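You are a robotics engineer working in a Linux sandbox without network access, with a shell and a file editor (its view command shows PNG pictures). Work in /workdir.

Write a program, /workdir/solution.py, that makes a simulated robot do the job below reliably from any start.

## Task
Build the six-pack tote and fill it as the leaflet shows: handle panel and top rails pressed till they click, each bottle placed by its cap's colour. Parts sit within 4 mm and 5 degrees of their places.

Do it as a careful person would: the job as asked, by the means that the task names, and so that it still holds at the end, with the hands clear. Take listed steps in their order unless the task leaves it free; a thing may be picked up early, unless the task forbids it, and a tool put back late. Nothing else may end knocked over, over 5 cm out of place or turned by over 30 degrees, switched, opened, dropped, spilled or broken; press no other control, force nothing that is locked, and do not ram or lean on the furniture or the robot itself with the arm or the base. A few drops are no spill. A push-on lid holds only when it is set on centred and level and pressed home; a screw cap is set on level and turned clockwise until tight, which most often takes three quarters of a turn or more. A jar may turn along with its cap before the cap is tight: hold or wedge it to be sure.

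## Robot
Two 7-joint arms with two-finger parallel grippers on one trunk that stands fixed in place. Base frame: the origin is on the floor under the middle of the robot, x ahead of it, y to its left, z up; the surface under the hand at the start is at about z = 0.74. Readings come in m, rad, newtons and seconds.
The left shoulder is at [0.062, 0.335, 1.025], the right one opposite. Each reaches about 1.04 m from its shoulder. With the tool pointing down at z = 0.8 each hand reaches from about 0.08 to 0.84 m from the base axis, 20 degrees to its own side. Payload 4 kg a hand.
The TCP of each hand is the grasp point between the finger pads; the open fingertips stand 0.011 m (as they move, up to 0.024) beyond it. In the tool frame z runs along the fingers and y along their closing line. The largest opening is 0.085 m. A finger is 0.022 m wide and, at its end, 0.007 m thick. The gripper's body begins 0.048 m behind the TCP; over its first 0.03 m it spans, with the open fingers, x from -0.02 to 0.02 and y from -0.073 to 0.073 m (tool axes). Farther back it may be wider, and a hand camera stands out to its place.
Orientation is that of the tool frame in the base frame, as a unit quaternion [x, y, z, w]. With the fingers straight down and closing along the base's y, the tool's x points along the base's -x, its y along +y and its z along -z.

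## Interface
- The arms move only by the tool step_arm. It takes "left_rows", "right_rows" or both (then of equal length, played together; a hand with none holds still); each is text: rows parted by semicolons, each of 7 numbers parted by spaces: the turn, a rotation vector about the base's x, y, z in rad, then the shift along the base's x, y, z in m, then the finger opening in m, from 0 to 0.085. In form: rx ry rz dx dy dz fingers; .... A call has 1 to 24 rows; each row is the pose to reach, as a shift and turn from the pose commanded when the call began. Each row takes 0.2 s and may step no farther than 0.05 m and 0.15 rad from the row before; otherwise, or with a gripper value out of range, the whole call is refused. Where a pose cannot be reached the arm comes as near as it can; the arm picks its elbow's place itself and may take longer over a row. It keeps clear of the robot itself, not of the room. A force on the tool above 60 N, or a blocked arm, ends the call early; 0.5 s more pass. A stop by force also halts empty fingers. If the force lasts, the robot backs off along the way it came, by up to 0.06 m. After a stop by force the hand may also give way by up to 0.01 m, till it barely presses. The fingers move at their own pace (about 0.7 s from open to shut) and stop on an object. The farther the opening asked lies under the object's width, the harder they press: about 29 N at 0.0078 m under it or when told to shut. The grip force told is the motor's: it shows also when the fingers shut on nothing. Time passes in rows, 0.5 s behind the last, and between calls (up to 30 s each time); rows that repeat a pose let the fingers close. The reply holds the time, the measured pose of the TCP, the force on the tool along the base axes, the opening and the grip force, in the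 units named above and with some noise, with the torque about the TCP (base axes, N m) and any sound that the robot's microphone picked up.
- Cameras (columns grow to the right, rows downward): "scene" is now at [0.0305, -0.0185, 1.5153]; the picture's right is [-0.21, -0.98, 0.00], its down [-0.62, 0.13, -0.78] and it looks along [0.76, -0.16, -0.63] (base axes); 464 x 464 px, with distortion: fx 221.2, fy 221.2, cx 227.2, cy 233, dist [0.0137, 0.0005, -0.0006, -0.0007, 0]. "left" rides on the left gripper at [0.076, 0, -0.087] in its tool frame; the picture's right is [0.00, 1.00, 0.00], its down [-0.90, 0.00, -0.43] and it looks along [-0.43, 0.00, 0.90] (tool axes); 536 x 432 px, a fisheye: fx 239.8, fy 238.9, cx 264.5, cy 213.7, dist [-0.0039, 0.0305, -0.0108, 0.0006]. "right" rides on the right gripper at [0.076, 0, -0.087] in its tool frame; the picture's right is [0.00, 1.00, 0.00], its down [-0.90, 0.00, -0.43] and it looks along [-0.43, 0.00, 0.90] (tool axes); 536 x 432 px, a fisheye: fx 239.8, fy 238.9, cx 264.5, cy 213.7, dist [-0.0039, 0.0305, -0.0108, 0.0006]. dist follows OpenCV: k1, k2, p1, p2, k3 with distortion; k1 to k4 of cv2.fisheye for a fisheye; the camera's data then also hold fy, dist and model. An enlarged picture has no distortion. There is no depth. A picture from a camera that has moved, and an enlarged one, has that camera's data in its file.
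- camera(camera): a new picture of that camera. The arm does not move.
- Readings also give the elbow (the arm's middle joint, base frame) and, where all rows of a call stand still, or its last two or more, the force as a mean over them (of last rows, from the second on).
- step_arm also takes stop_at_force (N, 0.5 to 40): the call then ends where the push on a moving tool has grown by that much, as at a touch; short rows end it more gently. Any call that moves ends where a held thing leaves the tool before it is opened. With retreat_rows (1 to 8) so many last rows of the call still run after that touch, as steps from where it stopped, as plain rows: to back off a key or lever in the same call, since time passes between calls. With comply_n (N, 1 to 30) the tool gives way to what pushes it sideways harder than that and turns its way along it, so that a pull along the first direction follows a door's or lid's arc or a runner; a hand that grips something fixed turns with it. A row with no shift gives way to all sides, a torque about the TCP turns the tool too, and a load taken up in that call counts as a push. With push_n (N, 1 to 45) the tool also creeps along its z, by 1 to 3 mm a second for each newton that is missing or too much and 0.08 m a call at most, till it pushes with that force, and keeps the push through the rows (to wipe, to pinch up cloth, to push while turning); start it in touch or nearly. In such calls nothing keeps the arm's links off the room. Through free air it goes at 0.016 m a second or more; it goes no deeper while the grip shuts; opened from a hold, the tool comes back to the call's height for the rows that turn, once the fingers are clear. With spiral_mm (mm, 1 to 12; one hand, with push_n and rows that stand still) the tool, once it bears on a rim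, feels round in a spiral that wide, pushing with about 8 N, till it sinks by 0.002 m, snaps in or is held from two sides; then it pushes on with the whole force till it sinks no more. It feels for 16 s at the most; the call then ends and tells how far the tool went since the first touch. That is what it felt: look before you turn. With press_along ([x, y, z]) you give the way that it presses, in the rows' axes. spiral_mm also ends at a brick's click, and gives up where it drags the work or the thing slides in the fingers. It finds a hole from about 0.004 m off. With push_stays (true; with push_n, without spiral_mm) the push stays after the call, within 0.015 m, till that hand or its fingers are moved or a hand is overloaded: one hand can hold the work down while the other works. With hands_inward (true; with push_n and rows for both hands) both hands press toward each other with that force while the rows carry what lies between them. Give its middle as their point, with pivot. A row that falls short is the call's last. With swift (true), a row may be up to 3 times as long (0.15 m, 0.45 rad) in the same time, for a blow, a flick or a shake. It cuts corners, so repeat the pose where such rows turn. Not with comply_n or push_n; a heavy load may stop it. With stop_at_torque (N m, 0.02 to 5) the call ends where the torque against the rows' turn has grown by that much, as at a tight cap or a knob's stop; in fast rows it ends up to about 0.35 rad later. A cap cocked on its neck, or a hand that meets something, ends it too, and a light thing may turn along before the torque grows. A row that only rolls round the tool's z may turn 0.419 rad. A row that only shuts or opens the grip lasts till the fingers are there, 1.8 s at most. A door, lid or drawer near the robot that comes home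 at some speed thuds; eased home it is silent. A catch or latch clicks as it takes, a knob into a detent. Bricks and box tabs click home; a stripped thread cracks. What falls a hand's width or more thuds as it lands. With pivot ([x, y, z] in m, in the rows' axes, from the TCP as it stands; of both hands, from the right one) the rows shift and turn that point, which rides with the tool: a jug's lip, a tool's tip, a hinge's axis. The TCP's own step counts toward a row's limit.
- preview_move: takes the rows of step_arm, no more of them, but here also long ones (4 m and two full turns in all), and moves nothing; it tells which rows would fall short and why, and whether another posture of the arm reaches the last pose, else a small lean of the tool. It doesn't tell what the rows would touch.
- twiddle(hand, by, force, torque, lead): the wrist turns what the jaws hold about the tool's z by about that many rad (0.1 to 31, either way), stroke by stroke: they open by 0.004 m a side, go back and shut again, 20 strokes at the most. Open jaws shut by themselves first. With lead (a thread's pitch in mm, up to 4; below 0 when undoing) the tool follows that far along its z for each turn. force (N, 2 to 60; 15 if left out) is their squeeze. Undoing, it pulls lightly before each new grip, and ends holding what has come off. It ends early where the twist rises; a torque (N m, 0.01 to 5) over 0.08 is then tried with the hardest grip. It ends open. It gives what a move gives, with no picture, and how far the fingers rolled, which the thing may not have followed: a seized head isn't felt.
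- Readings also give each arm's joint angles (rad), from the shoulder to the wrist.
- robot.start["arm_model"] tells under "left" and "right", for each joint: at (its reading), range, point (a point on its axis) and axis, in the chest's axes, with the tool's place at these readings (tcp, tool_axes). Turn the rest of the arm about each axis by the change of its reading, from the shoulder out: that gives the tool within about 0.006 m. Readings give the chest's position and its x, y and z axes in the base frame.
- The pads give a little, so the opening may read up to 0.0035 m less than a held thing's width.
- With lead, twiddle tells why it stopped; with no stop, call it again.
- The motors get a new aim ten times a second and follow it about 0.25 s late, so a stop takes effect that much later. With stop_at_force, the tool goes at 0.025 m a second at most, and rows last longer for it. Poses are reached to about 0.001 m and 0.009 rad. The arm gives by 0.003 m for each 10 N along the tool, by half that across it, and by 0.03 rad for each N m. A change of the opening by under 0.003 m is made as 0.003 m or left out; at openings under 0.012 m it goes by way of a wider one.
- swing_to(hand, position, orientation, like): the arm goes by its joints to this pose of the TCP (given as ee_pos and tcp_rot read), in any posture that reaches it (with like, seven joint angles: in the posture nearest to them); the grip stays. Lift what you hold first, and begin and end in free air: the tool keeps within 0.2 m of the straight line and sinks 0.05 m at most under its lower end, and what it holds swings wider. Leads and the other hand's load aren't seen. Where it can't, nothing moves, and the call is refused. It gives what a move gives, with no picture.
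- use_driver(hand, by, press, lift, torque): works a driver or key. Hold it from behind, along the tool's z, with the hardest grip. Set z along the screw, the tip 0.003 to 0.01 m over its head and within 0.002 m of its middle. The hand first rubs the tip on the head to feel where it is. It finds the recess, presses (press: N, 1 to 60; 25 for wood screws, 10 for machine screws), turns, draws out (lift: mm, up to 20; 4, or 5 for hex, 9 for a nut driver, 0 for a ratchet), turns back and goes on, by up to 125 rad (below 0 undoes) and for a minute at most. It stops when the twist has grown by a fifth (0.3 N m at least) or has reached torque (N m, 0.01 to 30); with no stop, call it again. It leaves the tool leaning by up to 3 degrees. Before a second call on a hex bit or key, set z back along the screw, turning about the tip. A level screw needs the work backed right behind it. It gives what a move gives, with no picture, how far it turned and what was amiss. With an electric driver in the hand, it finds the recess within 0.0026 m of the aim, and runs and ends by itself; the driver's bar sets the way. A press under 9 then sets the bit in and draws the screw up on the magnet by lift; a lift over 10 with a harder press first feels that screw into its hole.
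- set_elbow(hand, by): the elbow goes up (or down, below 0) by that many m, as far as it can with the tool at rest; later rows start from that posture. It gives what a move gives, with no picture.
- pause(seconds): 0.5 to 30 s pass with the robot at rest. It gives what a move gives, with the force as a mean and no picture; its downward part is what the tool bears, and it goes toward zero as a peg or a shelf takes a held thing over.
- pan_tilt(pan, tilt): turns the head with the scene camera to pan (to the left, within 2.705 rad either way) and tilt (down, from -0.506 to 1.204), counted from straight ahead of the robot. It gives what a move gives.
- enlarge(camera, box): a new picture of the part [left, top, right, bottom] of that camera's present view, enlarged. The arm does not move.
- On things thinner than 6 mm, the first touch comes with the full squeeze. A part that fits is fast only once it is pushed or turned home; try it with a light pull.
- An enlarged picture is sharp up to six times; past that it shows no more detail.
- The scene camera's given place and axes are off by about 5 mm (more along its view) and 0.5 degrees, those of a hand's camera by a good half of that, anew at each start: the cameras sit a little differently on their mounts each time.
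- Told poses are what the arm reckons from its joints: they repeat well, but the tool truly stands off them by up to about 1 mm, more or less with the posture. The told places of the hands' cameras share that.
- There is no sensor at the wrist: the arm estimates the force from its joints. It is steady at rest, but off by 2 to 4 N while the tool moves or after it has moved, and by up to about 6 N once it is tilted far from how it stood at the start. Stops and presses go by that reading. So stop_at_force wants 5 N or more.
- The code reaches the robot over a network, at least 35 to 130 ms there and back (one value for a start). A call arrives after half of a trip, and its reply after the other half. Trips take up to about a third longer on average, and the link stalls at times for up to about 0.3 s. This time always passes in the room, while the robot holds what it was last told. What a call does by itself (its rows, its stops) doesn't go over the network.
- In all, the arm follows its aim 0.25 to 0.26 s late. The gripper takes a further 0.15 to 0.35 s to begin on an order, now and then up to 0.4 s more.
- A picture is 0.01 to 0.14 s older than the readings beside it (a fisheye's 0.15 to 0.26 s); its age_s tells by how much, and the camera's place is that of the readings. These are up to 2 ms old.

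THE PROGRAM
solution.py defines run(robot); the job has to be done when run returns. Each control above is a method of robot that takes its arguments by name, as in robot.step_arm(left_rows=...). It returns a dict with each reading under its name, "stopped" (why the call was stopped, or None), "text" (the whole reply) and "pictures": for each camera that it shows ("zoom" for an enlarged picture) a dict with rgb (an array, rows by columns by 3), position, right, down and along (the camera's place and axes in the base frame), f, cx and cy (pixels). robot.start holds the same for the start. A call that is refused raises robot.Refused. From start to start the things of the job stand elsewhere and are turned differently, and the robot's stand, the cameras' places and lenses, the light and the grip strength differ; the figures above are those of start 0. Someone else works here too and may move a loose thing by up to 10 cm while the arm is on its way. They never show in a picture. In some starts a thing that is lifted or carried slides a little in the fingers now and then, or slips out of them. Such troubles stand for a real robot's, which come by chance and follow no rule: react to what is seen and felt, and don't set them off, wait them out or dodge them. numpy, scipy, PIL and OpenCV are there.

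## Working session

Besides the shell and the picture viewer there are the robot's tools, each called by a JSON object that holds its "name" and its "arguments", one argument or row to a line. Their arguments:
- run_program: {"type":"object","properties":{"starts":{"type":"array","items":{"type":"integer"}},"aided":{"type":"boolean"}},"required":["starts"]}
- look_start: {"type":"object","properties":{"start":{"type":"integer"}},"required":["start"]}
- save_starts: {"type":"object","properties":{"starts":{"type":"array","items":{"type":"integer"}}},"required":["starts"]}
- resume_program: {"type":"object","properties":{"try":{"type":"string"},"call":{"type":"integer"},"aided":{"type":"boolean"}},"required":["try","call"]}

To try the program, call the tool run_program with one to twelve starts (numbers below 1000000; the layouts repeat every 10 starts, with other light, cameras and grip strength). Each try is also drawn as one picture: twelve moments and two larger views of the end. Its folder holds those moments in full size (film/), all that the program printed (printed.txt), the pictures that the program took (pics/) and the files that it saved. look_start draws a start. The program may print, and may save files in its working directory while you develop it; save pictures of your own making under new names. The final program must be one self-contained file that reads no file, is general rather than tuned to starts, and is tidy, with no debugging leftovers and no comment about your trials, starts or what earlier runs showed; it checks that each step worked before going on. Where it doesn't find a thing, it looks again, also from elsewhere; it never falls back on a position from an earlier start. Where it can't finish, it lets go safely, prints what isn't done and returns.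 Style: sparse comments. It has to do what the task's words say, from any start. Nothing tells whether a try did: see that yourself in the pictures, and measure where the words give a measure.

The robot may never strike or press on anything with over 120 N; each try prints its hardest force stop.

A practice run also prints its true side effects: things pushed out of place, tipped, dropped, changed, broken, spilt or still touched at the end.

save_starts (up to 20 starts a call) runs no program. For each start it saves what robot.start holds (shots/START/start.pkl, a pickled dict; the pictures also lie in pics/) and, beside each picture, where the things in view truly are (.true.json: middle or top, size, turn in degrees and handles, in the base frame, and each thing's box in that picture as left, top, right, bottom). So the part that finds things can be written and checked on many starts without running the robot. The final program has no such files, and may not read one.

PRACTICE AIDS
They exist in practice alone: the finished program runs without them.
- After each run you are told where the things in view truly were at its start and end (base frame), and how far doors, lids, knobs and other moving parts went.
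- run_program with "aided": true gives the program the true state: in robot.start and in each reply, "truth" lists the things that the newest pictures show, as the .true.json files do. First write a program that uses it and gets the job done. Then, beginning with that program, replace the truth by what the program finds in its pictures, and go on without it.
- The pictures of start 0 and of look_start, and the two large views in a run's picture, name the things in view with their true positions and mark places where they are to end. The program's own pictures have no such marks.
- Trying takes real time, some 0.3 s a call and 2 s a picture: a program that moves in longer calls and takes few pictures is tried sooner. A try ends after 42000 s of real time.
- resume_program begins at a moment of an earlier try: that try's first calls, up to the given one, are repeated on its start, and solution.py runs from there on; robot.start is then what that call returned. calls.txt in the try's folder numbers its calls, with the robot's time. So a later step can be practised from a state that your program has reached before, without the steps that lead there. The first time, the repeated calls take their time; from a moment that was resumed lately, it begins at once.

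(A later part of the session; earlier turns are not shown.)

```bash
cd /workdir; sed -n 1,480p src/h_job.py
```

```text
# ---------------------------------------------------------------- the job

IN_HAND = spread(4, 0.5, 4, 0.4, 3, 0.4)
IN_TOTE = spread(0.6, 0.5, 0.3, 0.4, 0.2, 0.3)
GROOVED = (HANDLE_PANEL, PLAIN, NAMED)
CLICKING = (HANDLE_PANEL, TOP_RAIL)
WOODWORK = ([(END_PANEL, flat(0, END_AT * MM, 0, 180)), (END_PANEL, flat(0, -END_AT * MM, 0))]
            + [(CROSS_DIVIDER, flat(0, side * DIVIDER_AT * MM, 0)) for side in (-1, 1)] + [(HANDLE_PANEL, flat(0, 0, 0, 90))]
            + [(kind, flat(side * SLAT_AT * MM, 0, level * SLAT_HEIGHT * MM, 90))
               for level, kind in enumerate((PLAIN, NAMED, PLAIN)) for side in (1, -1)])
RAILS = [(TOP_RAIL, flat(0, side * (END_AT + 3) * MM, WALL * MM)) for side in (-1, 1)]
CELLS = [flat(x * MM, y * MM, 0) for x in (36, -36) for y in (70, 0, -70)]


def likes(kind, T):
    """The poses in which a part looks the same as at T."""
    yaws = range(0, 360, 15) if kind in BOTTLES.values() else [0] if kind is END_PANEL else [0, 180]
    return [(T @ flat(0, 0, 0, yaw), 0) for yaw in yaws]


def pushed_side(A, B):
    """The side, as a heading in its own frame, from which two fingers push a thing from A to B; None if they cannot."""
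    step = (A - B)[:2, 3]
    against = math.atan2(step[1], step[0]) / DEG
    side = 90 * round((against - yaw_of(A)) / 90) % 360
    steady = np.linalg.norm(step) > 0.08 * abs(wrap(yaw_of(A) - yaw_of(B))) * DEG
    return side if steady and all(abs(wrap(against - yaw_of(T) - side)) < 22 for T in (A, B)) else None


def behind(shape, side):
    """Tool poses, in a flat thing's frame, with the open fingertips just over the table at one of its sides."""
    out, found = turn("z", side)[:, 0], []
    for lean, roll in product((0, 10, 20, 30, *range(35, 57, 3)), (0, 180)):
        corner = out * ((shape.hull @ out).max() + (np.ptp(shape.hull[:, 2]) - 3 * MM) * np.tan(lean * DEG) + 5 * MM)
        corner[2] = shape.hull[:, 2].min() + 3 * MM
        found.append((pose(corner, pointing(side, lean)) @ pose((0.011, 0, -0.011), turn("z", roll)), lean / 100))
    return found


def fingertips_at(point, heading, lean):
    """The tool pose at which the closed fingertips bear on a point from above."""
    return pose(point, pointing(heading, lean)) @ pose((0.011 * (lean > 0), 0, -0.024))


def on_top(point, leans, step=30):
    """Tool poses with the closed fingertips on a point, each with a cost."""
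    return [(fingertips_at(point, heading, lean), lean / 60) for heading, lean in product(range(0, 360, step), leans)]


class Job(Bench):
    def __init__(self, robot):
        super().__init__(robot)
        self.steps, self.setbacks, self.trouble = [], 0, None

    def loose(self, kind):
        return [t for t in self.things if t.kind is kind and t.seat is None]

    def standing(self, thing):
        return Stage([(thing.T, 0)], self.around(thing), [thing.kind.wide, thing.kind.thickness], 0.03, (0, OUTWARD), thing.away,
                     heavy=thing.round)

    def seated(self, kind, T, obstacles):
        return Stage(likes(kind, T), obstacles, [kind.loose, kind.thickness], (self.over(kind, T, 20) - T)[2, 3])

    def over(self, kind, T, height):
        """The pose above T at which a part is so many mm short of meeting the tote."""
        return raised(T, self.floor.T[2, 3] + kind.entry + height * MM - T[2, 3])

    def plans(self, holds, first, last, arms=None):
        """After setbacks, chance has a say in the grasp, so that the same one does not fail again."""
        holds = [(T, cost + 0.3 * self.setbacks * self.rng.random()) for T, cost in holds]
        return plans(arms or self.arms.values(), holds, first, last)

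    def choose(self, holds, first, last, arms=None):
        return next(self.plans(holds, first, last, arms), None)

    @property
    def holder(self):
        return next((arm for arm in self.arms.values() if arm.load), None)

    # ------------------------------------------------------------ making room

    def clearance(self, pieces):
        """A function that tells how far points on the table are from these pieces and from its edge."""
        def cells(points):
            return np.clip((np.asarray(points)[..., :2] - (0.2, -1.2)) / 0.003, 0, (399, 799)).round().astype(np.int32)

        free = np.zeros((800, 400), np.uint8)
        cv2.fillConvexPoly(free, cells(self.rim), 1)
        for shape, T in pieces:
            cv2.fillConvexPoly(free, cv2.convexHull(cells(apply(T, shape.hull))), 0)
        distance = cv2.distanceTransform(free, cv2.DIST_L2, 5) * 0.003
        return lambda points: distance[cells(points)[..., 1], cells(points)[..., 0]]

    def work_place(self):
        """A pose for the floor at which the arms reach all of the tote, and its walls leave room to take the slats."""
        clear = self.clearance(pieces_of(t for t in self.things if t not in self.family(self.floor) and t.kind is not TOP_RAIL))
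        left, right = self.arms["left"], self.arms["right"]
        slats = np.reshape([apply(t.T, [(-0.03, 0, 0), (0.03, 0, 0)]) for t in self.loose(PLAIN)], (-1, 2, 3))

        def mark(T):
            way = min(clear(apply(between(self.floor.T, T, s), FLOOR.wires)).min() for s in (0.25, 0.5, 0.75))
            reach = min(left.slack(T @ pose((0, END_AT * MM, 0.125), pointing(0, 0))),
                        right.slack(T @ pose((SLAT_AT * MM, 0, 0.16), pointing(90, 7))))
            beside = (np.abs(apply(inv(T), slats)) - FLOOR.box[-1])[..., :2].max((1, 2)).min(initial=0.06)
            return (3 * min(way, 0.008) + 3 * min(clear(apply(T, FLOOR.wires)).min(), 0.028) + 2 * min(reach, 0.035) + beside
                    - 0.1 * apart(T, self.floor.T)[0] * MM - 0.015 * (pushed_side(self.floor.T, T) is None))

        places = [flat(*place, self.floor.T[2, 3], yaw_of(self.floor.T)) for place in grid(self.floor.T[:3, 3], 0.24, 0.008)
                  if 0.55 < place[0] < 0.72 and abs(place[1] + 0.15) < 0.2]
        best = max(places, key=mark)
        return best if mark(best) > mark(self.floor.T) + 0.018 else self.floor.T

    def push_plan(self, thing, goals):
        """The best push to one of these goals, with two fingers behind a thing, from the side that suits the first of them."""
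        side = pushed_side(thing.T, goals[0][0])
        goals = [(T, cost) for T, cost in goals if pushed_side(thing.T, T) == side]
        return side is not None and self.choose(behind(thing.shape, side), Stage([(thing.T, 0)], self.around(), [WIDE], 0.04),
                                                Stage(goals, self.around(*self.family(thing)), [WIDE], 0.04))

    def draw_plan(self, thing, goals):
        """The best way to take a flat thing to one of these goals, with the fingertips on a rail or hooked in the floor's middle slot."""
        holds = on_top(RAIL_HEIGHT * MM * UP, range(0, 61, 10))
        if thing is self.floor:
            holds = on_top((0, 0.013 * unit(offset(thing.T, goals[0][0])[:2])[1], -2 * MM), (30, 40, 50), 180)
        return self.choose(holds, Stage([(thing.T, 0)], self.around(thing), [0], 0.03),
                           Stage(goals, self.around(*self.family(thing)), [0], 0.03))

    def draw(self, arm, T, step):
        """Presses the closed fingertips on a thing at T and takes it along over the table."""
        arm.move(raised(T, -0.006), speed=0.003, stop_at_force=6)
        arm.move(arm.aim, arm.aim, shifted(arm.aim, step), speed=0.005, push_n=7, press_along=[0, 0, -1])
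        arm.move(raised(arm.aim, 0.05), speed=0.01)
        arm.resync()

    def push(self, thing, plan):
        """Slides a flat thing over the table, with two fingers behind it or the closed ones on top."""
        arm, stopped = plan.arm, None
        self.approach(thing, plan)
        T = thing.T @ plan.grasp
        arm.move(raised(T, 0.025))
        if plan.widths[0]:
            stopped = arm.move(T, speed=0.004, stop_at_force=6) or arm.move(
                plan.goal @ pose(-5 * MM * unit(plan.grasp[:3, 3] * (1, 1, 0))) @ plan.grasp, speed=0.005, stop_at_force=25)
            arm.move(raised(arm.aim, 0.045), speed=0.015)
        else:
            self.draw(arm, T, (plan.goal - thing.T)[:3, 3] * (1, 1, 0))
        put(self.family(thing), thing.T if stopped else plan.goal)
        self.find(thing)
        note("pushed", thing.name, bool(plan.widths[0]), T, plan.goal, thing.T)

    def stow(self, rail, floor, keep_free):
        """Brings a rail to a free place from which it can later be put on the tote at this floor pose."""
        for dearest in 4 * [1.5] + 2 * [np.inf]:
            self.lay_rails()
            if self.rail_ready(rail, floor, keep_free, dearest):
                return
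        raise Trouble("a top rail does not come within reach")

    def rail_ready(self, rail, floor, keep_free, dearest):
        """Tells whether a rail lies well enough; if not, moves it one step on."""
        others = [t for t in self.things if t not in (rail, *self.family(self.floor))]
        clear, line = self.clearance(pieces_of(others) + keep_free), np.outer(np.linspace(-0.08, 0.08, 9), (1, 0, 0))
        later = (self.around(rail, self.floor, *(t for t in others if t.base)) + [(FLOOR, floor)]
                 + [(kind.shape, floor @ seat) for kind, seat in WOODWORK])
        last = self.seated(TOP_RAIL, floor @ RAILS[0][1], later)

        def onward(spots):
            first = Stage(spots, later + [(RAIL, floor @ seat) for _, seat in RAILS], [TOP_RAIL.wide], 0.03)
            return next(plans(self.arms.values(), grasps(TOP_RAIL), first, last), None)

        def lift(spots):
            here, table = self.standing(rail), Stage([], self.around(rail), [TOP_RAIL.loose], 0.03)
            for _ in range(24 if self.choose(grasps(TOP_RAIL), here, anywhere()) else 0):
                then = onward(spots[:200])
                if not then:
                    spots = spots[200:]
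                    continue
                table.poses = likes(TOP_RAIL, then.start)
                plan = self.choose(grasps(TOP_RAIL), here, table)
                if plan:
                    return plan
                spots = [spot for spot in spots if apart(spot[0], then.start)[0] > 30 or apart(spot[0], then.start)[1] > 10]

        def slide_in(spots, planner):
            goals = [(T, 8 * min(np.linalg.norm(apply(T, line[2:-2]) - arm.shoulder, axis=1).min() for arm in self.arms.values()))
                     for T in spots if apart(T, rail.T)[0] > 30
                     and all(clear(apply(between(rail.T, T, s), line)).min() > min(room_now, 0.02) for s in (0.25, 0.5, 0.75))]
            return goals and planner(rail, sorted(goals, key=lambda goal: goal[1])[:150])

        room_now = clear(apply(rail.T, line)).min()
        plan = room_now > 0.022 and onward([(rail.T, 0)])
        if plan and plan.cost < dearest:
            return True
        places, spots = grid(rail.T[:3, 3], 0.4, 0.016), []
        for angle in range(-90, 90, 10):
            R = flat(0, 0, self.height, yaw_of(rail.T) + angle)
            rooms = clear(places[:, None] + apply(R, line)[:, :2]).min(1)
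            spots += [(shifted(R, (*place, 0)), 2 * np.linalg.norm(place - rail.T[:2, 3]) + 20 * max(0.045 - room, 0) + abs(angle) / 200)
                      for place, room in zip(places, rooms) if room > 0.025 and place[0] < 0.88]
        spots.sort(key=lambda spot: spot[1])
        carry = lift([(T, cost) for T, cost in spots if apart(T, rail.T)[0] > 40])
        slide = (not carry or carry.cost > 2) and slide_in([T for T, _ in spots if pushed_side(rail.T, T) in (90, 270)], self.push_plan)
        if not (slide or carry):
            slide = slide_in([T for T, _ in spots if apart(T, rail.T)[1] < 2], self.draw_plan)
        if slide:
            self.push(rail, slide)
        elif carry:
            self.take(rail, carry)
            self.put_down(carry.arm, carry.goal)
        elif not plan:
            raise Trouble("no hand gets at a top rail")
        return not (slide or carry)

    def make_room(self):
        """Draws the floor and the rails to where the arms can work on them."""
        for _ in range(4):
            self.lay_rails()
            goal = self.work_place()
            note("work place", goal)
            if apart(goal, self.floor.T)[0] < 13:
                break
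            swept = [(FLOOR, between(self.floor.T, goal, s)) for s in np.linspace(0, 1, 5)]
            for rail in self.loose(TOP_RAIL):
                if gap(rail.placed(), swept) < 0.012:
                    self.stow(rail, goal, swept)
            plan = self.push_plan(self.floor, [(goal, 0)]) or self.draw_plan(self.floor, [(goal, 0)])
            if not plan:
                raise Trouble("the floor is out of reach")
            self.push(self.floor, plan)
        else:
            raise Trouble("the floor does not slide")
        for rail in self.loose(TOP_RAIL):
            self.stow(rail, self.floor.T, self.floor.placed())

    # ------------------------------------------------------------ taking and putting

    def approach(self, thing, plan):
        """Brings the hand up to a thing and measures it from there."""
        arm, before = plan.arm, thing.T
        self.park(self.other(arm))
        arm.grip(plan.widths[0])
        self.travel(arm, thing.away(thing.T @ plan.grasp, 0.045))
        if arm.flipped:
            self.park(arm)
            raise Trouble(f"the {arm.name} arm has flipped over")
        family = self.family(thing)
        views = [self.eyes.look(arm.name), self.eyes.look("scene", together(family).corners(), 0.02)]
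        if thing.fallen:
            found = alone = self.match(thing, views, [thing.T @ flip for flip in thing.shape.unlike])
            self.settle(thing, views)
        else:
            found = self.measure(family, views)
            alone = self.measure([thing], views, IN_RACK, (3, 1.2)) if thing.base else found
        note("approach", thing.name, found, alone, offset(before, thing.T) / spread(1, 1, 1, 1, 1, 1))
        if not found and thing.fallen or thing.base and found > 0.6 and alone < 0.5:
            self.lose(thing)
        elif min(found, alone) < 0.5:
            self.find(thing)
        elif max(apart(before @ plan.grasp, thing.T @ plan.grasp)) < 12:
            return
        raise Trouble(f"the {thing.name} was not where it had been")

    def close_on(self, thing, plan):
        arm, T = plan.arm, thing.T @ plan.grasp
        arm.move(thing.away(T, 0.04))
        blocked = arm.move(T, speed=0.005, stop_at_force=8) and apart(arm.T, T)[0] > 2.5
        if blocked or not arm.seize(thing, plan.grasp, plan.widths[1]):
            note("no grip", blocked, arm.width / MM)
            arm.grip(plan.widths[0])
            arm.move(thing.away(T, 0.045), speed=0.01)
            raise Trouble(f"the fingers did not close on the {thing.name}")
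        note("took", arm.width / MM, arm.squeeze, offset(T, arm.T) / spread(1, 1, 1, 1, 1, 1))

    def take(self, thing, plan):
        arm = plan.arm
        self.approach(thing, plan)
        self.close_on(thing, plan)
        thing.base, thing.bound, thing.origin = None, None, thing.T
        if thing.round:
            self.draw_near(arm)
        for _ in range(6):
            rise = next((h for h in np.arange(0.03, 0.2, 0.005) if gap(thing.placed(raised(thing.T, h)), self.around(thing)) > 0.013), 0.03)
            arm.move(raised(arm.aim, rise), speed=0.008, **({"stop_at_force": 20} if thing.fallen else {}))
            if not thing.fallen or self.gauge(arm):
                break

    def draw_near(self, arm):
        """Brings a far bottle in just over the table, as the shoulder hardly lifts it at full stretch."""
        start = T = raised(arm.aim, 6 * MM)
        step, others = 5 * MM * unit((arm.shoulder - T[:3, 3]) * (1, 1, 0)), self.around(arm.load)[:-1]
        while arm.stretch(T) > 0.62 and gap(arm.pieces(T) + arm.load.placed(T @ arm.hold), others) > 0.015:
            T = shifted(T, step)
        if T is not start:
            arm.move(start, T, speed=0.003)
            note("near", (T - start)[:3, 3] / MM, apart(arm.T, T))

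    def swung(self, holder, angles):
        """The poses of a held part that has turned between the fingers."""
        return [tilted(holder.T, (0, 0, 0.017), angle) @ holder.hold for angle in angles]

    def slid(self, holder, view):
        """Guesses of how a held part sits after it has slid and turned between the fingers."""
        thing = holder.load
        if thing.round:
            return [T @ pose(by * UP) for T in self.swung(holder, range(-44, 45, 4)) for by in (-0.014, -0.005, 0.005, 0.014)]
        poses = [shifted(T, holder.T[:3, :3] @ (x, 0, z)) for T in self.swung(holder, range(-180, 180, 6))
                 for x, z in grid(np.array([0, 0.01]), 0.04, 0.008)]
        poses = [T for T in poses if thing.shape.holds(apply(inv(T) @ holder.T, PAD[::2] + (0, holder.width / 2 - 2 * MM, 0))).any()]
        order = np.argsort(-coverage(thing.shape, [Clues(view, thing.shape.colour, self.around(thing))], poses)) if poses else []
        return self.swung(holder, range(-90, 91, 9)) + [poses[i] for i in order[:24:2]]

    def gauge(self, holder):
        """Measures how a part sits in the fingers; tells whether that is as it was thought."""
        thing, before = holder.load, holder.load.T
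        views = [self.eyes.look("scene", thing.corners(), 0.05)]
        views += [self.eyes.look(name) for name, arm in self.arms.items() if not arm.resting]
        if self.match(thing, views, [thing.T @ flip for flip in thing.shape.unlike]) < 0.75:
            if not self.match(thing, views, [thing.T] + self.slid(holder, views[0])):
                raise Trouble(f"the {thing.name} is not seen in the hand")
        if thing.kind is NAMED and thing.fallen:
            self.read_name(thing, views)
        holder.hold = inv(holder.T) @ thing.T
        note("gauge", offset(before, thing.T) / spread(1, 1, 1, 1, 1, 1))
        return np.linalg.norm(apply(before - thing.T, thing.shape.hull), axis=1).max() < 0.01

    def slipped(self, arm):
        """Keeps a part that still hangs in the fingers after a slip; else takes the hand off it."""
        thing, arm.load = arm.load, None
        thing.bound, thing.fallen = None, True
        if abs(arm.grip(0) - arm.held_width) < (7 if thing.round else 3) * MM:
            arm.load, arm.held_width = thing, arm.width
            if thing.round:
                arm.hold = arm.hold @ pose(-0.015 * UP)
                thing.T = arm.T @ arm.hold
            with suppress(Trouble):
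                self.gauge(arm)
                if gap(thing.placed(), self.around(thing)) > 8 * MM:
                    return
            if thing.round:
                return
            arm.load = None
        self.lose(thing)
        arm.grip(min(arm.width + 0.012, WIDE))
        arm.move(raised(arm.aim, 0.05), speed=0.01)

    def release(self, arm):
        thing, arm.load = arm.load, None
        arm.grip(min(arm.held_width + thing.kind.loose - thing.kind.thickness + MM, WIDE))
        arm.move(raised(arm.aim, 0.045), speed=0.01)

    def put_down(self, arm, T):
        thing = arm.load
        if max(apart(raised(T, (thing.T - T)[2, 3]), thing.T)) > 2.5:
            self.travel(arm, raised(T, 0.03 if thing.round else 0.025) @ inv(arm.hold), 0.025)
        arm.carry(raised(T, -0.015 if thing.round else -MM), speed=0.003, stop_at_force=6)
        self.release(arm)
        if not (thing.round or thing.kind is TOP_RAIL and T[2, 2] > 0.99):
            return self.lose(thing)
        thing.T, thing.fallen = flat(*thing.T[:2, 3], self.height, yaw_of(thing.T)), False
        if self.measure([thing], [self.eyes.look(arm.name)]) < 0.5:
            self.find(thing)

    def free_spots(self, thing, turns, width):
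        """A stage of places on the bare table where a thing can be set down, turned in one of these ways."""
        clear, spots = self.clearance(self.around(thing)[:-1]), []
        for R in turns:
            corners = np.vstack([apply(pose(R=R) @ T, shape.wires[::4]) for shape, T in thing.pieces])
            middle = np.r_[corners[:, :2].mean(0), corners[:, 2].min()]
            places = np.vstack([self.top[::7], thing.T[:3, 3] + middle]) * (1, 1, 0) + self.height * UP - middle
            spots += [(pose(place, R), (20 if thing.round else 1) * np.linalg.norm((place - thing.T[:3, 3])[:2]) - 20 * min(room, 0.05))
                      for place, room in zip(places, clear(places[:, None] + corners).min(1)) if room > 0.015 and place[0] < 0.85]
        return Stage(sorted(spots, key=lambda spot: spot[1])[:120], self.around(thing), [min(width + 0.012, WIDE), width], 0.03)

    def set_aside(self, arm):
        """Puts what a hand holds down on the bare table."""
        thing = arm.load
        level = flat(0, 0, 0, yaw_of(thing.T)) if thing.T[2, 2] > 0.95 or thing.round else thing.T
        spots = self.free_spots(thing, [turn("z", yaw) @ level[:3, :3] for yaw in (0, -30, 30, -60, 60)], arm.held_width)
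        plan = self.choose([(inv(arm.hold), 0)], anywhere(), spots, [arm])
        if not plan:
            raise Trouble(f"there is no room to put the {thing.name} down")
        self.put_down(arm, plan.goal)

    # ------------------------------------------------------------ getting fallen parts back

    def pickings(self, thing, poses):
        """Ways to take a fallen part, at one of these poses, by whatever edges offer."""
        return merge(*(self.plans(holds, Stage(poses, self.around(thing), [min(width + 0.012, WIDE), width], 0.045, away=backed), anywhere())
                       for width, holds in pinches(thing.kind).items()), key=lambda plan: plan.cost)

    def meeting(self, thing, holder, grasp, width, last):
        """Where and how the other hand can take a part over; it has a goal if that grasp suits the last stage."""
        taker, kind, width = self.other(holder), thing.kind, min(width + 0.012, WIDE)
        beside = anywhere(hand_at(grasp, width) + hand_at(backed(grasp, 0.04), width), [kind.wide + 0.006, kind.thickness], 4 * MM)
        for holds, stage in ((grasps(kind), last), (pinches(kind)[kind.thickness], anywhere())):
            tried = []
            for plan in islice(self.plans(holds, beside, stage, [taker]), 60):
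                if all(apart(plan.grasp, other)[1] > 12 for other in tried) and len(tried) < 8:
                    tried.append(plan.grasp)
                    found = midair([(holder, grasp), (taker, plan.grasp)], thing, self.around(thing), self.height)
                    if found:
                        return plan._replace(cost=plan.cost + found[0] + 3 * (stage is not last), start=found[1],
                                             goal=plan.goal if stage is last else None)

    def hand_over(self, holder, last):
        """Passes a part from hand to hand till one holds it by its top edge, fit for the last stage."""
        thing = holder.load
        thing.fallen = True
        if thing.round:
            return self.go_on(holder, last)
        for _ in range(8):
            plan = self.meeting(thing, holder, inv(holder.hold), holder.held_width, last)
            if not plan:
                self.set_aside(holder)
                break
            taker = plan.arm
            note("MEET", holder.name, plan.cost, plan.start, plan.start @ inv(holder.hold), plan.start @ plan.grasp, plan.goal is not None)
            self.park(taker)
            taker.grip(plan.widths[0])
            self.travel(holder, plan.start @ inv(holder.hold), 0.025)
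            if not self.gauge(holder):
                continue
            self.travel(taker, backed(thing.T @ plan.grasp, 0.06))
            if not self.gauge(holder):
                continue
            self.close_on(thing, plan)
            holder.load = None
            holder.grip(min(holder.held_width + 0.012, WIDE))
            holder.move(backed(holder.aim, 0.06), speed=0.008)
            self.park(holder)
            holder = taker
            if self.gauge(holder) and plan.goal is not None:
                thing.bound, thing.fallen = inv(self.floor.T) @ plan.goal, False
                return
        raise Trouble(f"the {thing.name} does not pass from hand to hand")

    def go_on(self, arm, last):
        """Goes on with a bottle that has slid in the fingers if it is close to the tote; else sets it down to take it afresh."""
        bottle = arm.load
        close = self.clearance(self.floor.placed())(bottle.T[:3, 3]) < 0.04 and bottle.T[2, 3] > self.floor.T[2, 3] - 5 * MM
        plan = close and self.choose([(inv(arm.hold), 0)], anywhere(), last, [arm])
        if not plan:
            self.set_aside(arm)
            raise Trouble(f"the {bottle.name} keeps sliding")
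        bottle.bound, bottle.fallen = inv(self.floor.T) @ plan.goal, False

    def slides(self, thing):
        """Steps along the table that would give a fallen part more room, the best first."""
        known, points = self.around(thing), apply(thing.T, thing.shape.skin[0])
        relief, middle, face = Relief(known, self.height), points.mean(0), thing.T[:3, 1] * np.sign(thing.T[2, 1])
        level = levelled(thing.T, thing.shape.skin[0].mean(0)) if face[2] > 0.75 else thing.T
        clear = self.clearance([(shape, T) for shape, T in known if apply(T, shape.hull)[:, 2].max() > points[:, 2].min() + 3 * MM])
        lying, goals = apply(level, thing.shape.skin[0]), []
        for heading in math.atan2(face[1], face[0]) / DEG + (np.arange(0, 360, 15) if face[2] > 0.75 else np.r_[80:101:5, 260:281:5]):
            way = turn("z", heading)[:, 0]
            for distance in np.arange(0.03, min(leeway(np.vstack([points, apply(thing.T, thing.shape.wires)]), way, known), 0.19), 0.015):
                step = distance * way
                if not self.on_table([middle + step], 0.07)[0] and step[0] < 0:
                    break
                cost = 3 * distance - 20 * min(clear(lying + step).min(), 0.06) + 8 * max((middle + step)[0] - 0.66, 0)
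                rise = relief.rise((lying + step)[None])[0] * (face[2] > 0.75)
                goals.append((shifted(level, step + rise * UP), cost))
        goals = sorted(goals, key=lambda goal: goal[1])[:max(len(goals) // 2, 30):len(goals) // 60 + 1]
        for T in chain((plan.start for plan in islice(self.pickings(thing, goals), 8)), (T for T, _ in goals)):
            yield (T - level)[:3, 3] * (1, 1, 0)

    def drag(self, thing):
        """Slides a fallen part to where there is room to take it, with the closed fingertips on top of it or behind it."""
        points, normals = apply(thing.T, thing.shape.skin[0]), unit(thing.shape.skin[1]) @ thing.T[:3, :3].T
        wires, middle, back, tried = apply(thing.T, thing.shape.wires), points.mean(0), inv(thing.T), []
        tops = points[(normals[:, 2] > 0.85) & (np.ptp(wires[:, 2]) < 0.045)]
        tops = tops[np.argsort(np.linalg.norm((tops - middle)[:, :2], axis=1))[:25:3]]
        pressed = [(back @ T, cost + 20 * np.linalg.norm((point - middle)[:2])) for point in tops for T, cost in on_top(point, (0, 15, 30, 45))]

        def from_behind(way):
            across = np.cross(way, UP)
            heights = {max(middle[2] - depth * MM, wires[:, 2].min() + least * MM) for depth, least in ((0, 3.5), (14, 2), (28, 2))}
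            for aside, height in product(np.arange(-3, 4) * 0.007, heights):
                met = wires[(np.abs((wires - middle) @ across - aside) < 0.009) & (wires[:, 2] > height + MM)]
```

```bash
cd /workdir; sed -n 481,961p src/h_job.py
```

```text
                tip = middle + (((met - middle) @ way).min(initial=0) - 0.02) * way + aside * across
                for heading, lean in product(range(0, 360, 45), (0, 8, 16, 28, 40)) if len(met) else ():
                    tip[2] = height + 0.011 * math.sin(lean * DEG)
                    T = backed(pose(tip, pointing(math.atan2(way[1], way[0]) / DEG + heading, lean)), 0.024)
                    if gap(hand_at(shifted(T, 0.025 * way), 0)[:1], thing.placed(), 0) < -2 * MM:
                        yield back @ T, lean / 60 + 30 * abs(aside) + 10 * (height - min(heights))

        def stroke(holds, step, obstacles):
            ends = Stage([(thing.T, 0)], obstacles, [0], 0.045), Stage([(shifted(thing.T, step), 0)], self.around(thing), [0], 0.045)
            return next((plan for plan in islice(self.plans(holds, *ends), 20) if all(
                gap(hand_at(shifted(thing.T, s * step) @ plan.grasp, 0), self.around(thing)) > MM for s in np.linspace(0, 1, 12))), None)

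        for step in self.slides(thing):
            if len(tried) < 12 and all(np.linalg.norm(step - other) > 0.01 for other in tried):
                tried.append(step)
        strokes = chain(((stroke(from_behind(unit(step)), step + 0.01 * unit(step), self.around()), step, False) for step in tried),
                        ((stroke(pressed, step, self.around(thing)), step, True) for step in tried))
        plan, step, pressing = next((option for option in strokes if option[0]), (None,) * 3)
        if not plan:
            raise Trouble(f"the {thing.name} lies where no hand gets at it")
        note("DRAG", plan.arm.name, bool(pressing), step / MM, thing.T @ plan.grasp)
        self.approach(thing, plan)
        arm, T = plan.arm, thing.T @ plan.grasp
        arm.move(raised(T, 0.012), speed=0.005, stop_at_force=8)
        if pressing:
            self.draw(arm, T, step)
        else:
            arm.move(T, speed=0.003, stop_at_force=6)
            arm.move(shifted(arm.aim, step + 0.01 * unit(step)), speed=0.005, stop_at_force=12)
            arm.move(shifted(arm.aim, -0.005 * unit(step)), raised(arm.aim, 0.06), speed=0.01)
        thing.origin, thing.T = thing.T, shifted(thing.T, step)
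        self.lose(thing)

    def stand_up(self, bottle):
        """Raises a bottle that has fallen over by its neck, with its foot on the table."""
        known, axis = self.around(bottle), bottle.T[:3, 2]
        relief, hinge = Relief(known, self.height), unit(np.cross(axis, UP))

        def way(step):
            for share in np.linspace(0, 1, 10)[1:]:
                turned = Rotation.from_rotvec(share * math.acos(axis[2]) * hinge).as_matrix()
                T = pose(bottle.T[:3, 3] + share * step, turned @ bottle.T[:3, :3])
                yield raised(T, relief.rise(apply(T, bottle.shape.wires)[None])[0] + 2 * MM)

        clear, steps = self.clearance(known[:-1]), np.c_[grid(np.zeros(2), 0.18, 0.03), np.zeros(169)]
        steps = [step for step in steps if clear(bottle.T[:3, 3] + step) > 0.045 and step @ axis >= 2 * abs(step @ hinge)]
        for step in sorted(steps, key=lambda step: np.linalg.norm(step) + 3 * max(bottle.T[0, 3] + step[0] - 0.75, 0))[:12]:
            poses = list(way(step))
            upright = Stage([(poses[-1], 0)], known, [bottle.kind.wide], 0.03)
            for plan in islice(self.plans(grasps(bottle.kind), self.standing(bottle), upright), 12):
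                if all(plan.arm.slack(T @ plan.grasp) > 0 and gap(hand_at(T @ plan.grasp, 0.03), known) > 2 * MM for T in poses):
                    note("STAND", plan.arm.name, plan.cost, step / MM, bottle.T @ plan.grasp)
                    self.approach(bottle, plan)
                    self.close_on(bottle, plan)
                    plan.arm.carry(*[between(bottle.T @ inv(plan.start), np.eye(4), s) @ T for s, T in zip(np.linspace(0, 1, 9), poses)], speed=0.012)
                    plan.arm.carry(raised(poses[-1], -3 * MM), speed=0.003, stop_at_force=6)
                    self.release(plan.arm)
                    bottle.origin = bottle.T
                    return self.lose(bottle)
        raise Trouble(f"the {bottle.name} lies where no hand gets at it")

    def retrieve(self, thing, last):
        """Gets a fallen part back into a hand, held by its top edge, fit for the last stage."""
        for _ in range(4):
            self.review()
            if thing.round and thing.T[2, 2] < 0.9:
                self.stand_up(thing)
                continue
            plan = self.choose(grasps(thing.kind), self.standing(thing), last)
            if plan:
                note("DIRECT", plan.arm.name, plan.cost)
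                bound = inv(self.floor.T) @ plan.goal
                self.take(thing, plan)
                if max(apart(inv(plan.arm.hold), plan.grasp)) < 8:
                    thing.bound, thing.fallen = bound, False
                    return
                return self.hand_over(plan.arm, last)
            if thing.round:
                plan = self.choose(grasps(thing.kind), self.standing(thing), anywhere())
                if not plan:
                    break
                self.take(thing, plan)
                self.set_aside(plan.arm)
                continue
            options = []
            for plan in islice(self.pickings(thing, [(thing.T, 0)]), 80):
                if len(options) < 6 and all(plan.arm is not other.arm or apart(plan.grasp, other.grasp)[1] > 25
                                            or apart(plan.grasp, other.grasp)[0] > 40 for _, other in options):
                    then = self.meeting(thing, plan.arm, plan.grasp, plan.widths[1], last)
                    options.append((plan.cost + (then.cost if then else 99), plan))
            note("options", np.array([cost for cost, _ in options]))
            cost, plan = min(options, key=lambda option: option[0], default=(99, None))
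            if cost < 90:
                note("PICK", plan.arm.name, plan.cost, plan.widths[1] / MM, thing.T @ plan.grasp)
                self.take(thing, plan)
                return self.hand_over(plan.arm, last)
            self.drag(thing)
        raise Trouble(f"the {thing.name} cannot be taken up again")

    def lay_rails(self):
        """Sees that the hands are empty and that the loose rails lie flat on the table."""
        if self.holder:
            self.set_aside(self.holder)
        self.review()
        for rail in self.loose(TOP_RAIL):
            if rail.fallen:
                self.retrieve(rail, self.free_spots(rail, [turn("z", yaw) for yaw in range(0, 360, 30)], TOP_RAIL.thickness))
                self.put_down(self.holder, self.floor.T @ rail.bound)

    # ------------------------------------------------------------ fitting parts

    def place_of(self, kind, seat):
        """The pose of a seat, going by the end panels where they hold the part."""
        T = self.floor.T @ seat
        ends = {t.seat[1, 3] > 0: t.T @ inv(t.seat) for t in self.things if t.kind is END_PANEL and t.seat is not None}
        if kind is TOP_RAIL:
            return ends[seat[1, 3] > 0] @ seat
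        if kind in GROOVED:
            a, b = (apply(ends[side > 0], (seat[0, 3], side * END_AT * MM, WALL * MM)) for side in (-1, 1))
            along = (b - a) * np.sign(seat[1, 0])
            return flat(*(a + b)[:2] / 2, T[2, 3], np.arctan2(along[1], along[0]) / DEG)
        return T

    def watch(self, holder, goal):
        """Brings the other hand's camera to where it best sees the held part meet the tote."""
        arm, held = self.other(holder), holder.load
        marks = self.marks(held, goal)
        holder_eye = self.eyes.place(holder.name)[:3, 3]
        things = pieces_of(self.things) + holder.pieces()
        seen = [~hidden(holder_eye, points, things, -0.7 * MM) for points in marks]
        standing = self.around() + holder.pieces() + holder.pieces(goal @ inv(holder.hold))
        options = []
        for target, heading, lean, distance in product([p.mean(0) for p in marks[::2]], range(0, 360, 20), (20, 35, 50, 65, 78), (0.1, 0.16)):
            T = pose(target, pointing(heading, lean)) @ pose((-0.03, 0, -distance))
            if arm.slack(T) > 0.02 and not arm.swivel(T):
                camera = T @ self.eyes.riding[arm.name]
                mark = 0
                for points, known in zip(marks, seen):
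                    sight = unit(points - camera[:3, 3])
                    fresh = np.linalg.norm(np.cross(sight, unit(points - holder_eye)), axis=1)
                    shown = ~hidden(camera[:3, 3], points, things + hand_at(T, arm.width)[:1], -0.7 * MM) & (sight @ camera[:3, 2] > 0.7)
                    mark += np.sqrt(np.sum(shown * np.where(known, fresh, 1.3) / np.linalg.norm(points - camera[:3, 3], axis=1)))
                options.append((mark - abs(arm.twist(T)) / 40, T))
        tries = 0
        for _, T in sorted(options, key=lambda option: -option[0]):
            if gap(arm.pieces(T), standing, 0.035) > 0.03 and tries < 8:
                tries += 1
                if route(arm, T, self.around() + holder.pieces()):
                    note("watch", T)
                    try:
                        return self.travel(arm, T)
                    except Trouble:
                        self.park(arm)

    def marks(self, held, goal):
        """Points of the held part, and of the tote, round each end of the edge that goes in first."""
        own, tote = (np.vstack([apply(T, shape.wires) for shape, T in pieces])
                     for pieces in (held.placed(), pieces_of(self.family(self.floor))))
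        half, marks = held.shape.hull[:, 0].max(), []
        for side in (-1, 1):
            spot = apply(self.over(held.kind, goal, 0), (side * half, 0, 0))
            for points in (own, tote):
                marks.append(points[np.argsort(np.linalg.norm(points - spot, axis=1))[:40:2]])
        return marks

    def sight(self, thing, goal, reach, holder=None):
        """Measures the tote and a part over or in it, in the same pictures."""
        tote = [t for t in self.family(self.floor) if t is not thing]
        marks = np.vstack(self.marks(thing, goal))
        views = [self.eyes.look("scene", np.vstack([thing.corners(), together(tote).corners()]))]
        for name, arm in self.arms.items():
            if not arm.resting:
                eye = self.eyes.place(name)[:3, 3]
                shown = marks[~hidden(eye, marks, pieces_of(self.things) + hand_at(arm.T, arm.width)[:1], -0.7 * MM)]
                views.append(self.eyes.look(name, shown if reach < 5 and len(shown) > 8 else None, 0.02))
        doubt = spread(3, 3, 3, 2, 2, 0.001) if thing.round else IN_HAND if holder else spread(1.5, 1.5, 2, 1, 1, 1)
        for again in (False, True):
            grip = pose(inv(thing.T)[:3] @ holder.T[:, 3]) if holder else np.eye(4)
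            body = Body([(shape, inv(grip) @ T) for shape, T in thing.pieces], thing.T @ grip, doubt)
            whole = together(tote, ON_TABLE * 0.5)
            fit(views, [whole, body], self.around(thing, *tote), (reach, 2, 1.2), CAMERA_DOUBT)
            note("sight", whole.support, whole.seen, body.support, body.seen, offset(self.floor.T, whole.T) / spread(1, 1, 1, 1, 1, 1),
                 offset(thing.T @ grip, body.T) / spread(1, 1, 1, 1, 1, 1))
            if body.support > 0.78 or whole.support < 0.55 or thing.round or again:
                break
            self.match(thing, views, [thing.T] + (self.swung(holder, range(-33, 34, 6)) if holder else [
                raised(tilted(thing.T, (0, 0, 0), pitch), height) for pitch, height in product((-9, -4, 0, 4, 9), (0.012, 0.03))]))
        if min(whole.support, body.support) < 0.5:
            return False
        put(tote, whole.T)
        ends = [t for t in tote if t.kind is END_PANEL]
        if holder and thing.kind in GROOVED + (TOP_RAIL,):
            bodies = [Body(END, self.floor.T @ t.seat, IN_TOTE) for t in ends]
            fit(views, bodies + [body], self.around(thing, *ends), (2, 1.2))
            for end, fitted in zip(ends, bodies):
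                end.T = fitted.T
        thing.T = body.T @ inv(grip)
        if holder:
            holder.hold = inv(holder.T) @ thing.T
        return True

    def arrive(self, arm, T):
        """Brings the load down to a pose, again and again till it is there exactly."""
        foot = arm.load.shape.hull
        foot = foot[foot[:, 2] < foot[:, 2].min() + MM]
        for _ in range(4):
            arm.carry(shifted(T, 7 * MM * UP), T, T, speed=0.004)
            miss = np.abs(apply(T, foot) - apply(arm.load.T, foot))[:, :2].max()
            if miss < 0.35 * MM:
                break

    def off_seat(self, thing, T):
        """How far the corners of a part, or a bottle's middle, are off their places: sideways, and the highest."""
        corners = thing.shape.ball[0][None] if thing.round else thing.shape.hull
        misses = apply(thing.T, corners) - apply(T, corners)
        return np.linalg.norm(misses[:, :2], axis=1).max(), misses[:, 2].max()

    def thread(self, arm, seat, shake):
        """Sets a slat or the handle panel into the grooves, one end after the other; tells whether both are in."""
        thing = arm.load
        side = np.sign(apply(inv(thing.T), self.eyes.place(arm.name)[:3, 3])[0] - inv(arm.hold)[0, 3])
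        corner = np.array([side * 107.5 * MM, 0, 0])

        def at(height, inward, tilt):
            T = self.over(thing.kind, self.place_of(thing.kind, seat), height)
            return tilted(T @ pose((-side * inward * MM, 0, 0)), corner, side * tilt)

        self.arrive(arm, at(3, 1.5, 2.6))
        if not self.sight(thing, self.place_of(thing.kind, seat), 2, arm):
            return False
        self.arrive(arm, at(2, 1.5, 2.6))
        sway = np.array([0, 1, 0, -1] * 3) * shake
        first_end = [at(0.5 - 0.4 * i, 1.5, 2.6) @ pose((0, s, 0)) for i, s in enumerate(sway)]
        second_end = [tilted(at(-4.5, -1.3, 1.3 - 0.11 * i), corner, s / 0.215 / DEG, "z") for i, s in enumerate(sway)]
        if not arm.carry(*first_end, at(-4.5, 1.5, 2.6), stop_at_force=8):
            arm.carry(at(-4.5, -1.3, 2.6), at(-4.5, -1.3, 1.5), *second_end, at(-5, -1, 0), speed=0.003, stop_at_force=10)
        note("thread", offset(at(0, 0, 0), thing.T) / spread(1, 1, 1, 1, 1, 1))
        return self.sight(thing, self.place_of(thing.kind, seat), 8, arm) and self.off_seat(thing, at(-2, 0, 0))[1] < 0

    def aim_at(self, arm, seat):
        """Brings a part that goes in straight to just over its seat; tells whether it was seen there."""
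        kind = arm.load.kind
        self.arrive(arm, self.over(kind, self.place_of(kind, seat), 4))
        seen = self.sight(arm.load, self.place_of(kind, seat), 2, arm)
        if seen:
            self.arrive(arm, self.over(kind, self.place_of(kind, seat), 3))
        return seen

    def insert(self, arm, seat):
        thing, kind = arm.load, arm.load.kind

        def over(height):
            return self.over(kind, self.place_of(kind, seat), height)

        aside = 0.012 * thing.round * np.sign(seat[0, 3]) * self.floor.T[:3, 0]
        self.travel(arm, shifted(over(20), aside) @ inv(arm.hold), 0.03)
        self.watch(arm, self.place_of(kind, seat))
        for attempt in range(5):
            goal, shake = self.place_of(kind, seat), min(attempt, 2) * 0.7 * MM
            if not self.sight(thing, goal, 12, arm):
                self.find(self.floor)
                if not self.gauge(arm):
                    thing.bound = None
                raise Trouble(f"the {kind.name} is not seen over the tote")
            if not attempt:
                stood = self.floor.T
            room = gap(hand_at(self.floor.T @ seat @ inv(arm.hold), arm.width), self.around(thing))
            note("room", room / MM, apart(stood, self.floor.T)[0])
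            if room < -MM or apart(stood, self.floor.T)[0] > 10:
                thing.bound = None
                raise Trouble(f"the {kind.name} needs another grip")
            if self.thread(arm, seat, shake) if kind in GROOVED else self.aim_at(arm, seat):
                goal = self.place_of(kind, seat)
                feel = [over(0.5 - 0.15 * i) @ pose(shake * about(2, 0.9 * i)[:, 0]) for i in range(18)]
                arm.carry(*feel if shake and kind not in GROOVED else (), raised(goal, -MM), speed=0.004, stop_at_force=10)
                note("down", offset(goal, thing.T) / spread(1, 1, 1, 1, 1, 1), arm.force)
                if self.sight(thing, goal, 8, arm):
                    sideways, high = self.off_seat(thing, self.place_of(kind, seat))
                    note("seat", sideways / MM, high / MM)
                    if sideways < 3 * MM and high < (7 if kind in CLICKING else 3.2) * MM or self.hangs(thing, goal):
                        return
            arm.move(raised(arm.aim, (over(14) - thing.T)[2, 3]), speed=0.008)
        raise Trouble(f"the {kind.name} does not go in")

    def hangs(self, thing, T):
        """Whether a slat is well inside both grooves, and only has to go farther down."""
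        corners = apply(inv(T) @ thing.T, thing.shape.hull) - thing.shape.hull
        return (thing.kind in (PLAIN, NAMED) and np.abs(corners[:, 1]).max() < 2.5 * MM and np.abs(corners[:, 0]).max() < 8 * MM
                and (T[2, 3] - self.floor.T[2, 3]) + corners[:, 2].max() < (WALL - 8) * MM)

    def touch(self, thing, along):
        """Brings the closed fingertips just over a place on a part's top edge; tells the arm and the pose at which they touch."""
        holds = [(fingertips_at((along + aside, 0, thing.kind.top), heading, lean), lean / 20 + 20 * abs(aside))
                 for heading, lean, aside in product(range(0, 360, 90), (0, 8, 16, 24), (0, -0.012, 0.012))]
        plan = self.choose(holds, Stage([(thing.T, 0)], self.around(thing), [0], 0.03), anywhere())
        if not plan:
            raise Trouble(f"no hand gets at the {thing.name}")
        arm = plan.arm
        self.park(self.other(arm))
        arm.grip(0)
        self.travel(arm, raised(thing.T @ plan.grasp, 0.03))
        self.check(thing)
        arm.move(raised(thing.T @ plan.grasp, 0.012), speed=0.005)
        return arm, thing.T @ plan.grasp

    def tamp(self, thing):
        """Pushes down the higher end of a part that has stuck short of its seat."""
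        seat, half = self.floor.T @ thing.seat, thing.shape.hull[:, 0].max()
        along = 0.65 * half * np.sign(thing.T[2, 0]) * (abs(thing.T[2, 0]) > 0.01)
        arm, touch = self.touch(thing, along)
        high = (apply(thing.T, (along, 0, 0)) - seat[:3, 3])[2]
        arm.move(raised(touch, -high - 4 * MM), speed=0.003, stop_at_force=14 + 4 * min(self.setbacks, 4))
        note("tamped", along, high / MM, (arm.T - touch)[:3, 3] / MM)
        thing.T = between(thing.T, seat, np.clip((touch - arm.T)[2, 3] / max(high, MM), 0, 1))
        arm.move(raised(touch, 0.03), speed=0.01)

    def press(self, thing):
        """Presses a part home till it clicks."""
        self.review()
        arm, touch = self.touch(thing, (0, 0.03, -0.03)[self.setbacks % 3])
        force = arm.force
        arm.move(raised(touch, -0.008), speed=0.002, stop_at_force=6)
        for _ in range(14):
            stopped = arm.move(raised(arm.aim, -4 * MM), speed=0.002)
            if self.clicks() or stopped or (arm.force - force)[2] > 50 or (touch - arm.T)[2, 3] > 0.014:
                break
        note("pressed", (arm.T - touch)[:3, 3] / MM, arm.force - force, self.clicks())
        arm.move(raised(touch, 0.04), speed=0.01)
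        if not self.clicks():
            raise Trouble(f"the {thing.name} does not click")

    def clicks(self):
        return sum("snap" in sound or "click" in sound for arm in self.arms.values() for sound in arm.heard)

    def check(self, thing):
        """Tells whether a part is down in its seat; one that is not even in line with it counts as fallen."""
        if not self.sight(thing, self.floor.T @ thing.seat, 5):
            self.find(self.floor)
            if not self.sight(thing, self.floor.T @ thing.seat, 8):
                self.lose(thing)
                raise Trouble(f"the {thing.name} is not in its place")
        seat = self.floor.T @ thing.seat
        sideways, high = self.off_seat(thing, seat)
        note("CHECK", thing.name, offset(seat, thing.T) / spread(1, 1, 1, 1, 1, 1))
        if sideways < 4.5 * MM and high < (7 if thing.kind in CLICKING and not self.clicks() else 3.5) * MM:
            thing.T = seat
            return True
        if not self.hangs(thing, seat) and (sideways > 6 * MM or high > 9 * MM):
            thing.base, thing.seat, thing.fallen = None, None, True
            raise Trouble(f"the {thing.name} does not sit in its place")
        return False

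    def fetch(self, kind, last):
        """Picks up a part of this kind in a grip that suits its seat."""
        self.review()
        for thing in self.loose(kind):
            if thing.fallen:
                return self.retrieve(thing, last())
        stage = last()
        options = [(self.choose(grasps(kind), self.standing(thing), stage), thing) for thing in self.loose(kind)]
        plan, thing = min((pair for pair in options if pair[0]), key=lambda pair: pair[0].cost, default=(None, None))
        if not plan:
            self.make_room()
            raise Trouble(f"no {kind.name} can be brought to its place")
        note("PLAN", kind.name, plan.arm.name, plan.cost, plan.start @ plan.grasp, plan.goal @ plan.grasp)
        bound = inv(self.floor.T) @ plan.goal
        self.take(thing, plan)
        thing.bound = bound

    def sitting(self, seat):
        return next((t for t in self.things if t.seat is not None and apart(t.seat, seat)[0] < 1), None)

    def missing(self):
        return [(kind, seat) for kind, seat in self.steps if not (self.sitting(seat) and self.sitting(seat).fitted)]

    def fit_next(self):
        """Takes the next part to its seat, going on from wherever an earlier attempt ended."""
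        def last():
            return self.seated(kind, self.floor.T @ seat, self.around(*(t for t in self.loose(kind) if t.fallen), self.holder and self.holder.load))

        kind, seat = self.missing()[0]
        if not self.sitting(seat):
            if self.holder and self.holder.load.kind is not kind:
                self.set_aside(self.holder)
            if not self.holder:
                self.fetch(kind, last)
            elif self.setbacks % 3 == 2:
                self.holder.load.bound = None
            if self.holder.load.bound is None:
                self.hand_over(self.holder, last())
            arm, thing = self.holder, self.holder.load
            for each in self.arms.values():
                each.heard = []
            self.insert(arm, thing.bound)
            self.release(arm)
            thing.base, thing.seat = self.floor, thing.bound
        thing = self.sitting(seat)
        if not self.check(thing):
            self.tamp(thing)
        elif kind in CLICKING and not self.clicks():
            self.press(thing)
        else:
            thing.fitted = True
            return
        if not self.check(thing):
            raise Trouble(f"the {thing.name} is not down in its seat")
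        thing.fitted = kind not in CLICKING or self.clicks() > 0

    def inspect(self):
        """With the hands clear, looks from all sides whether the rails and the bottles have stayed in their places."""
        self.park_free()
        self.find(self.floor)
        tote = self.family(self.floor)
        views = [self.eyes.look("scene", together(tote).corners())]
        for arm in self.arms.values():
            with suppress(Trouble):
                self.peer(arm, raised(self.floor.T, 0.1)[:3, 3], -70 * arm.side, 40, 0.26)
                views.append(self.eyes.look(arm.name))
            self.park(arm)
        self.measure(tote, views)
        for thing in tote:
            if thing.round or thing.kind is TOP_RAIL:
                body = Body(thing.pieces, thing.T, spread(2, 2, 2, 1, 1, 0.001 if thing.round else 1))
                fit(views, [body], self.around(thing), (6, 2, 1.2), spacing=4)
                note("final", thing.name, body.support, body.seen, offset(thing.T, body.T) / spread(1, 1, 1, 1, 1, 1))
                if body.seen > 60 and (body.support < 0.35 or body.support > 0.7 and apart(body.T, thing.T)[0] > 4):
                    thing.fitted = False

    def persist(self, step):
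        """Tries a step again for as long as that makes sense."""
        for self.setbacks in range(16):
            try:
                if isinstance(self.trouble, Slipped):
                    arm, self.trouble = self.trouble.arm, None
                    self.slipped(arm)
                return step()
            except (Trouble, self.robot.Refused) as trouble:
                note("AGAIN", trouble)
                self.trouble = trouble
        raise self.trouble

    def prepare(self):
        self.persist(self.survey)
        colours = self.persist(self.read_leaflet)
        self.steps = WOODWORK + RAILS + [(BOTTLES[colours[i]], CELLS[i]) for i in (1, 0, 2, 4, 3, 5)]
        self.persist(self.make_room)

    def build(self):
        for _ in range(2 * len(self.steps)):
            self.persist(self.fit_next)
            if not self.missing():
                self.persist(self.inspect)
            if not self.missing():
                return
        raise Trouble("parts keep coming out of their places")

    def let_go(self):
        """Puts down what is still in a hand, and takes the hands away."""
        for arm in self.arms.values():
            with suppress(Trouble, self.robot.Refused):
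                if arm.load:
                    self.set_aside(arm)
            with suppress(Trouble, self.robot.Refused):
                if arm.load:
                    arm.move(raised(arm.aim, self.height - arm.load.corners()[:, 2].min()), speed=0.004, stop_at_force=6)
                    self.release(arm)
            arm.load = None
            with suppress(Trouble, self.robot.Refused):
                self.park(arm)


def run(robot):
    job = Job(robot)
    try:
        job.prepare()
        job.build()
        print("The tote is built and filled.")
    except (Trouble, robot.Refused) as trouble:
        print(f"Stopped, as {trouble}. Not in place:", ", ".join(kind.name for kind, _ in job.missing()) or "all parts")
    finally:
        job.let_go()
```

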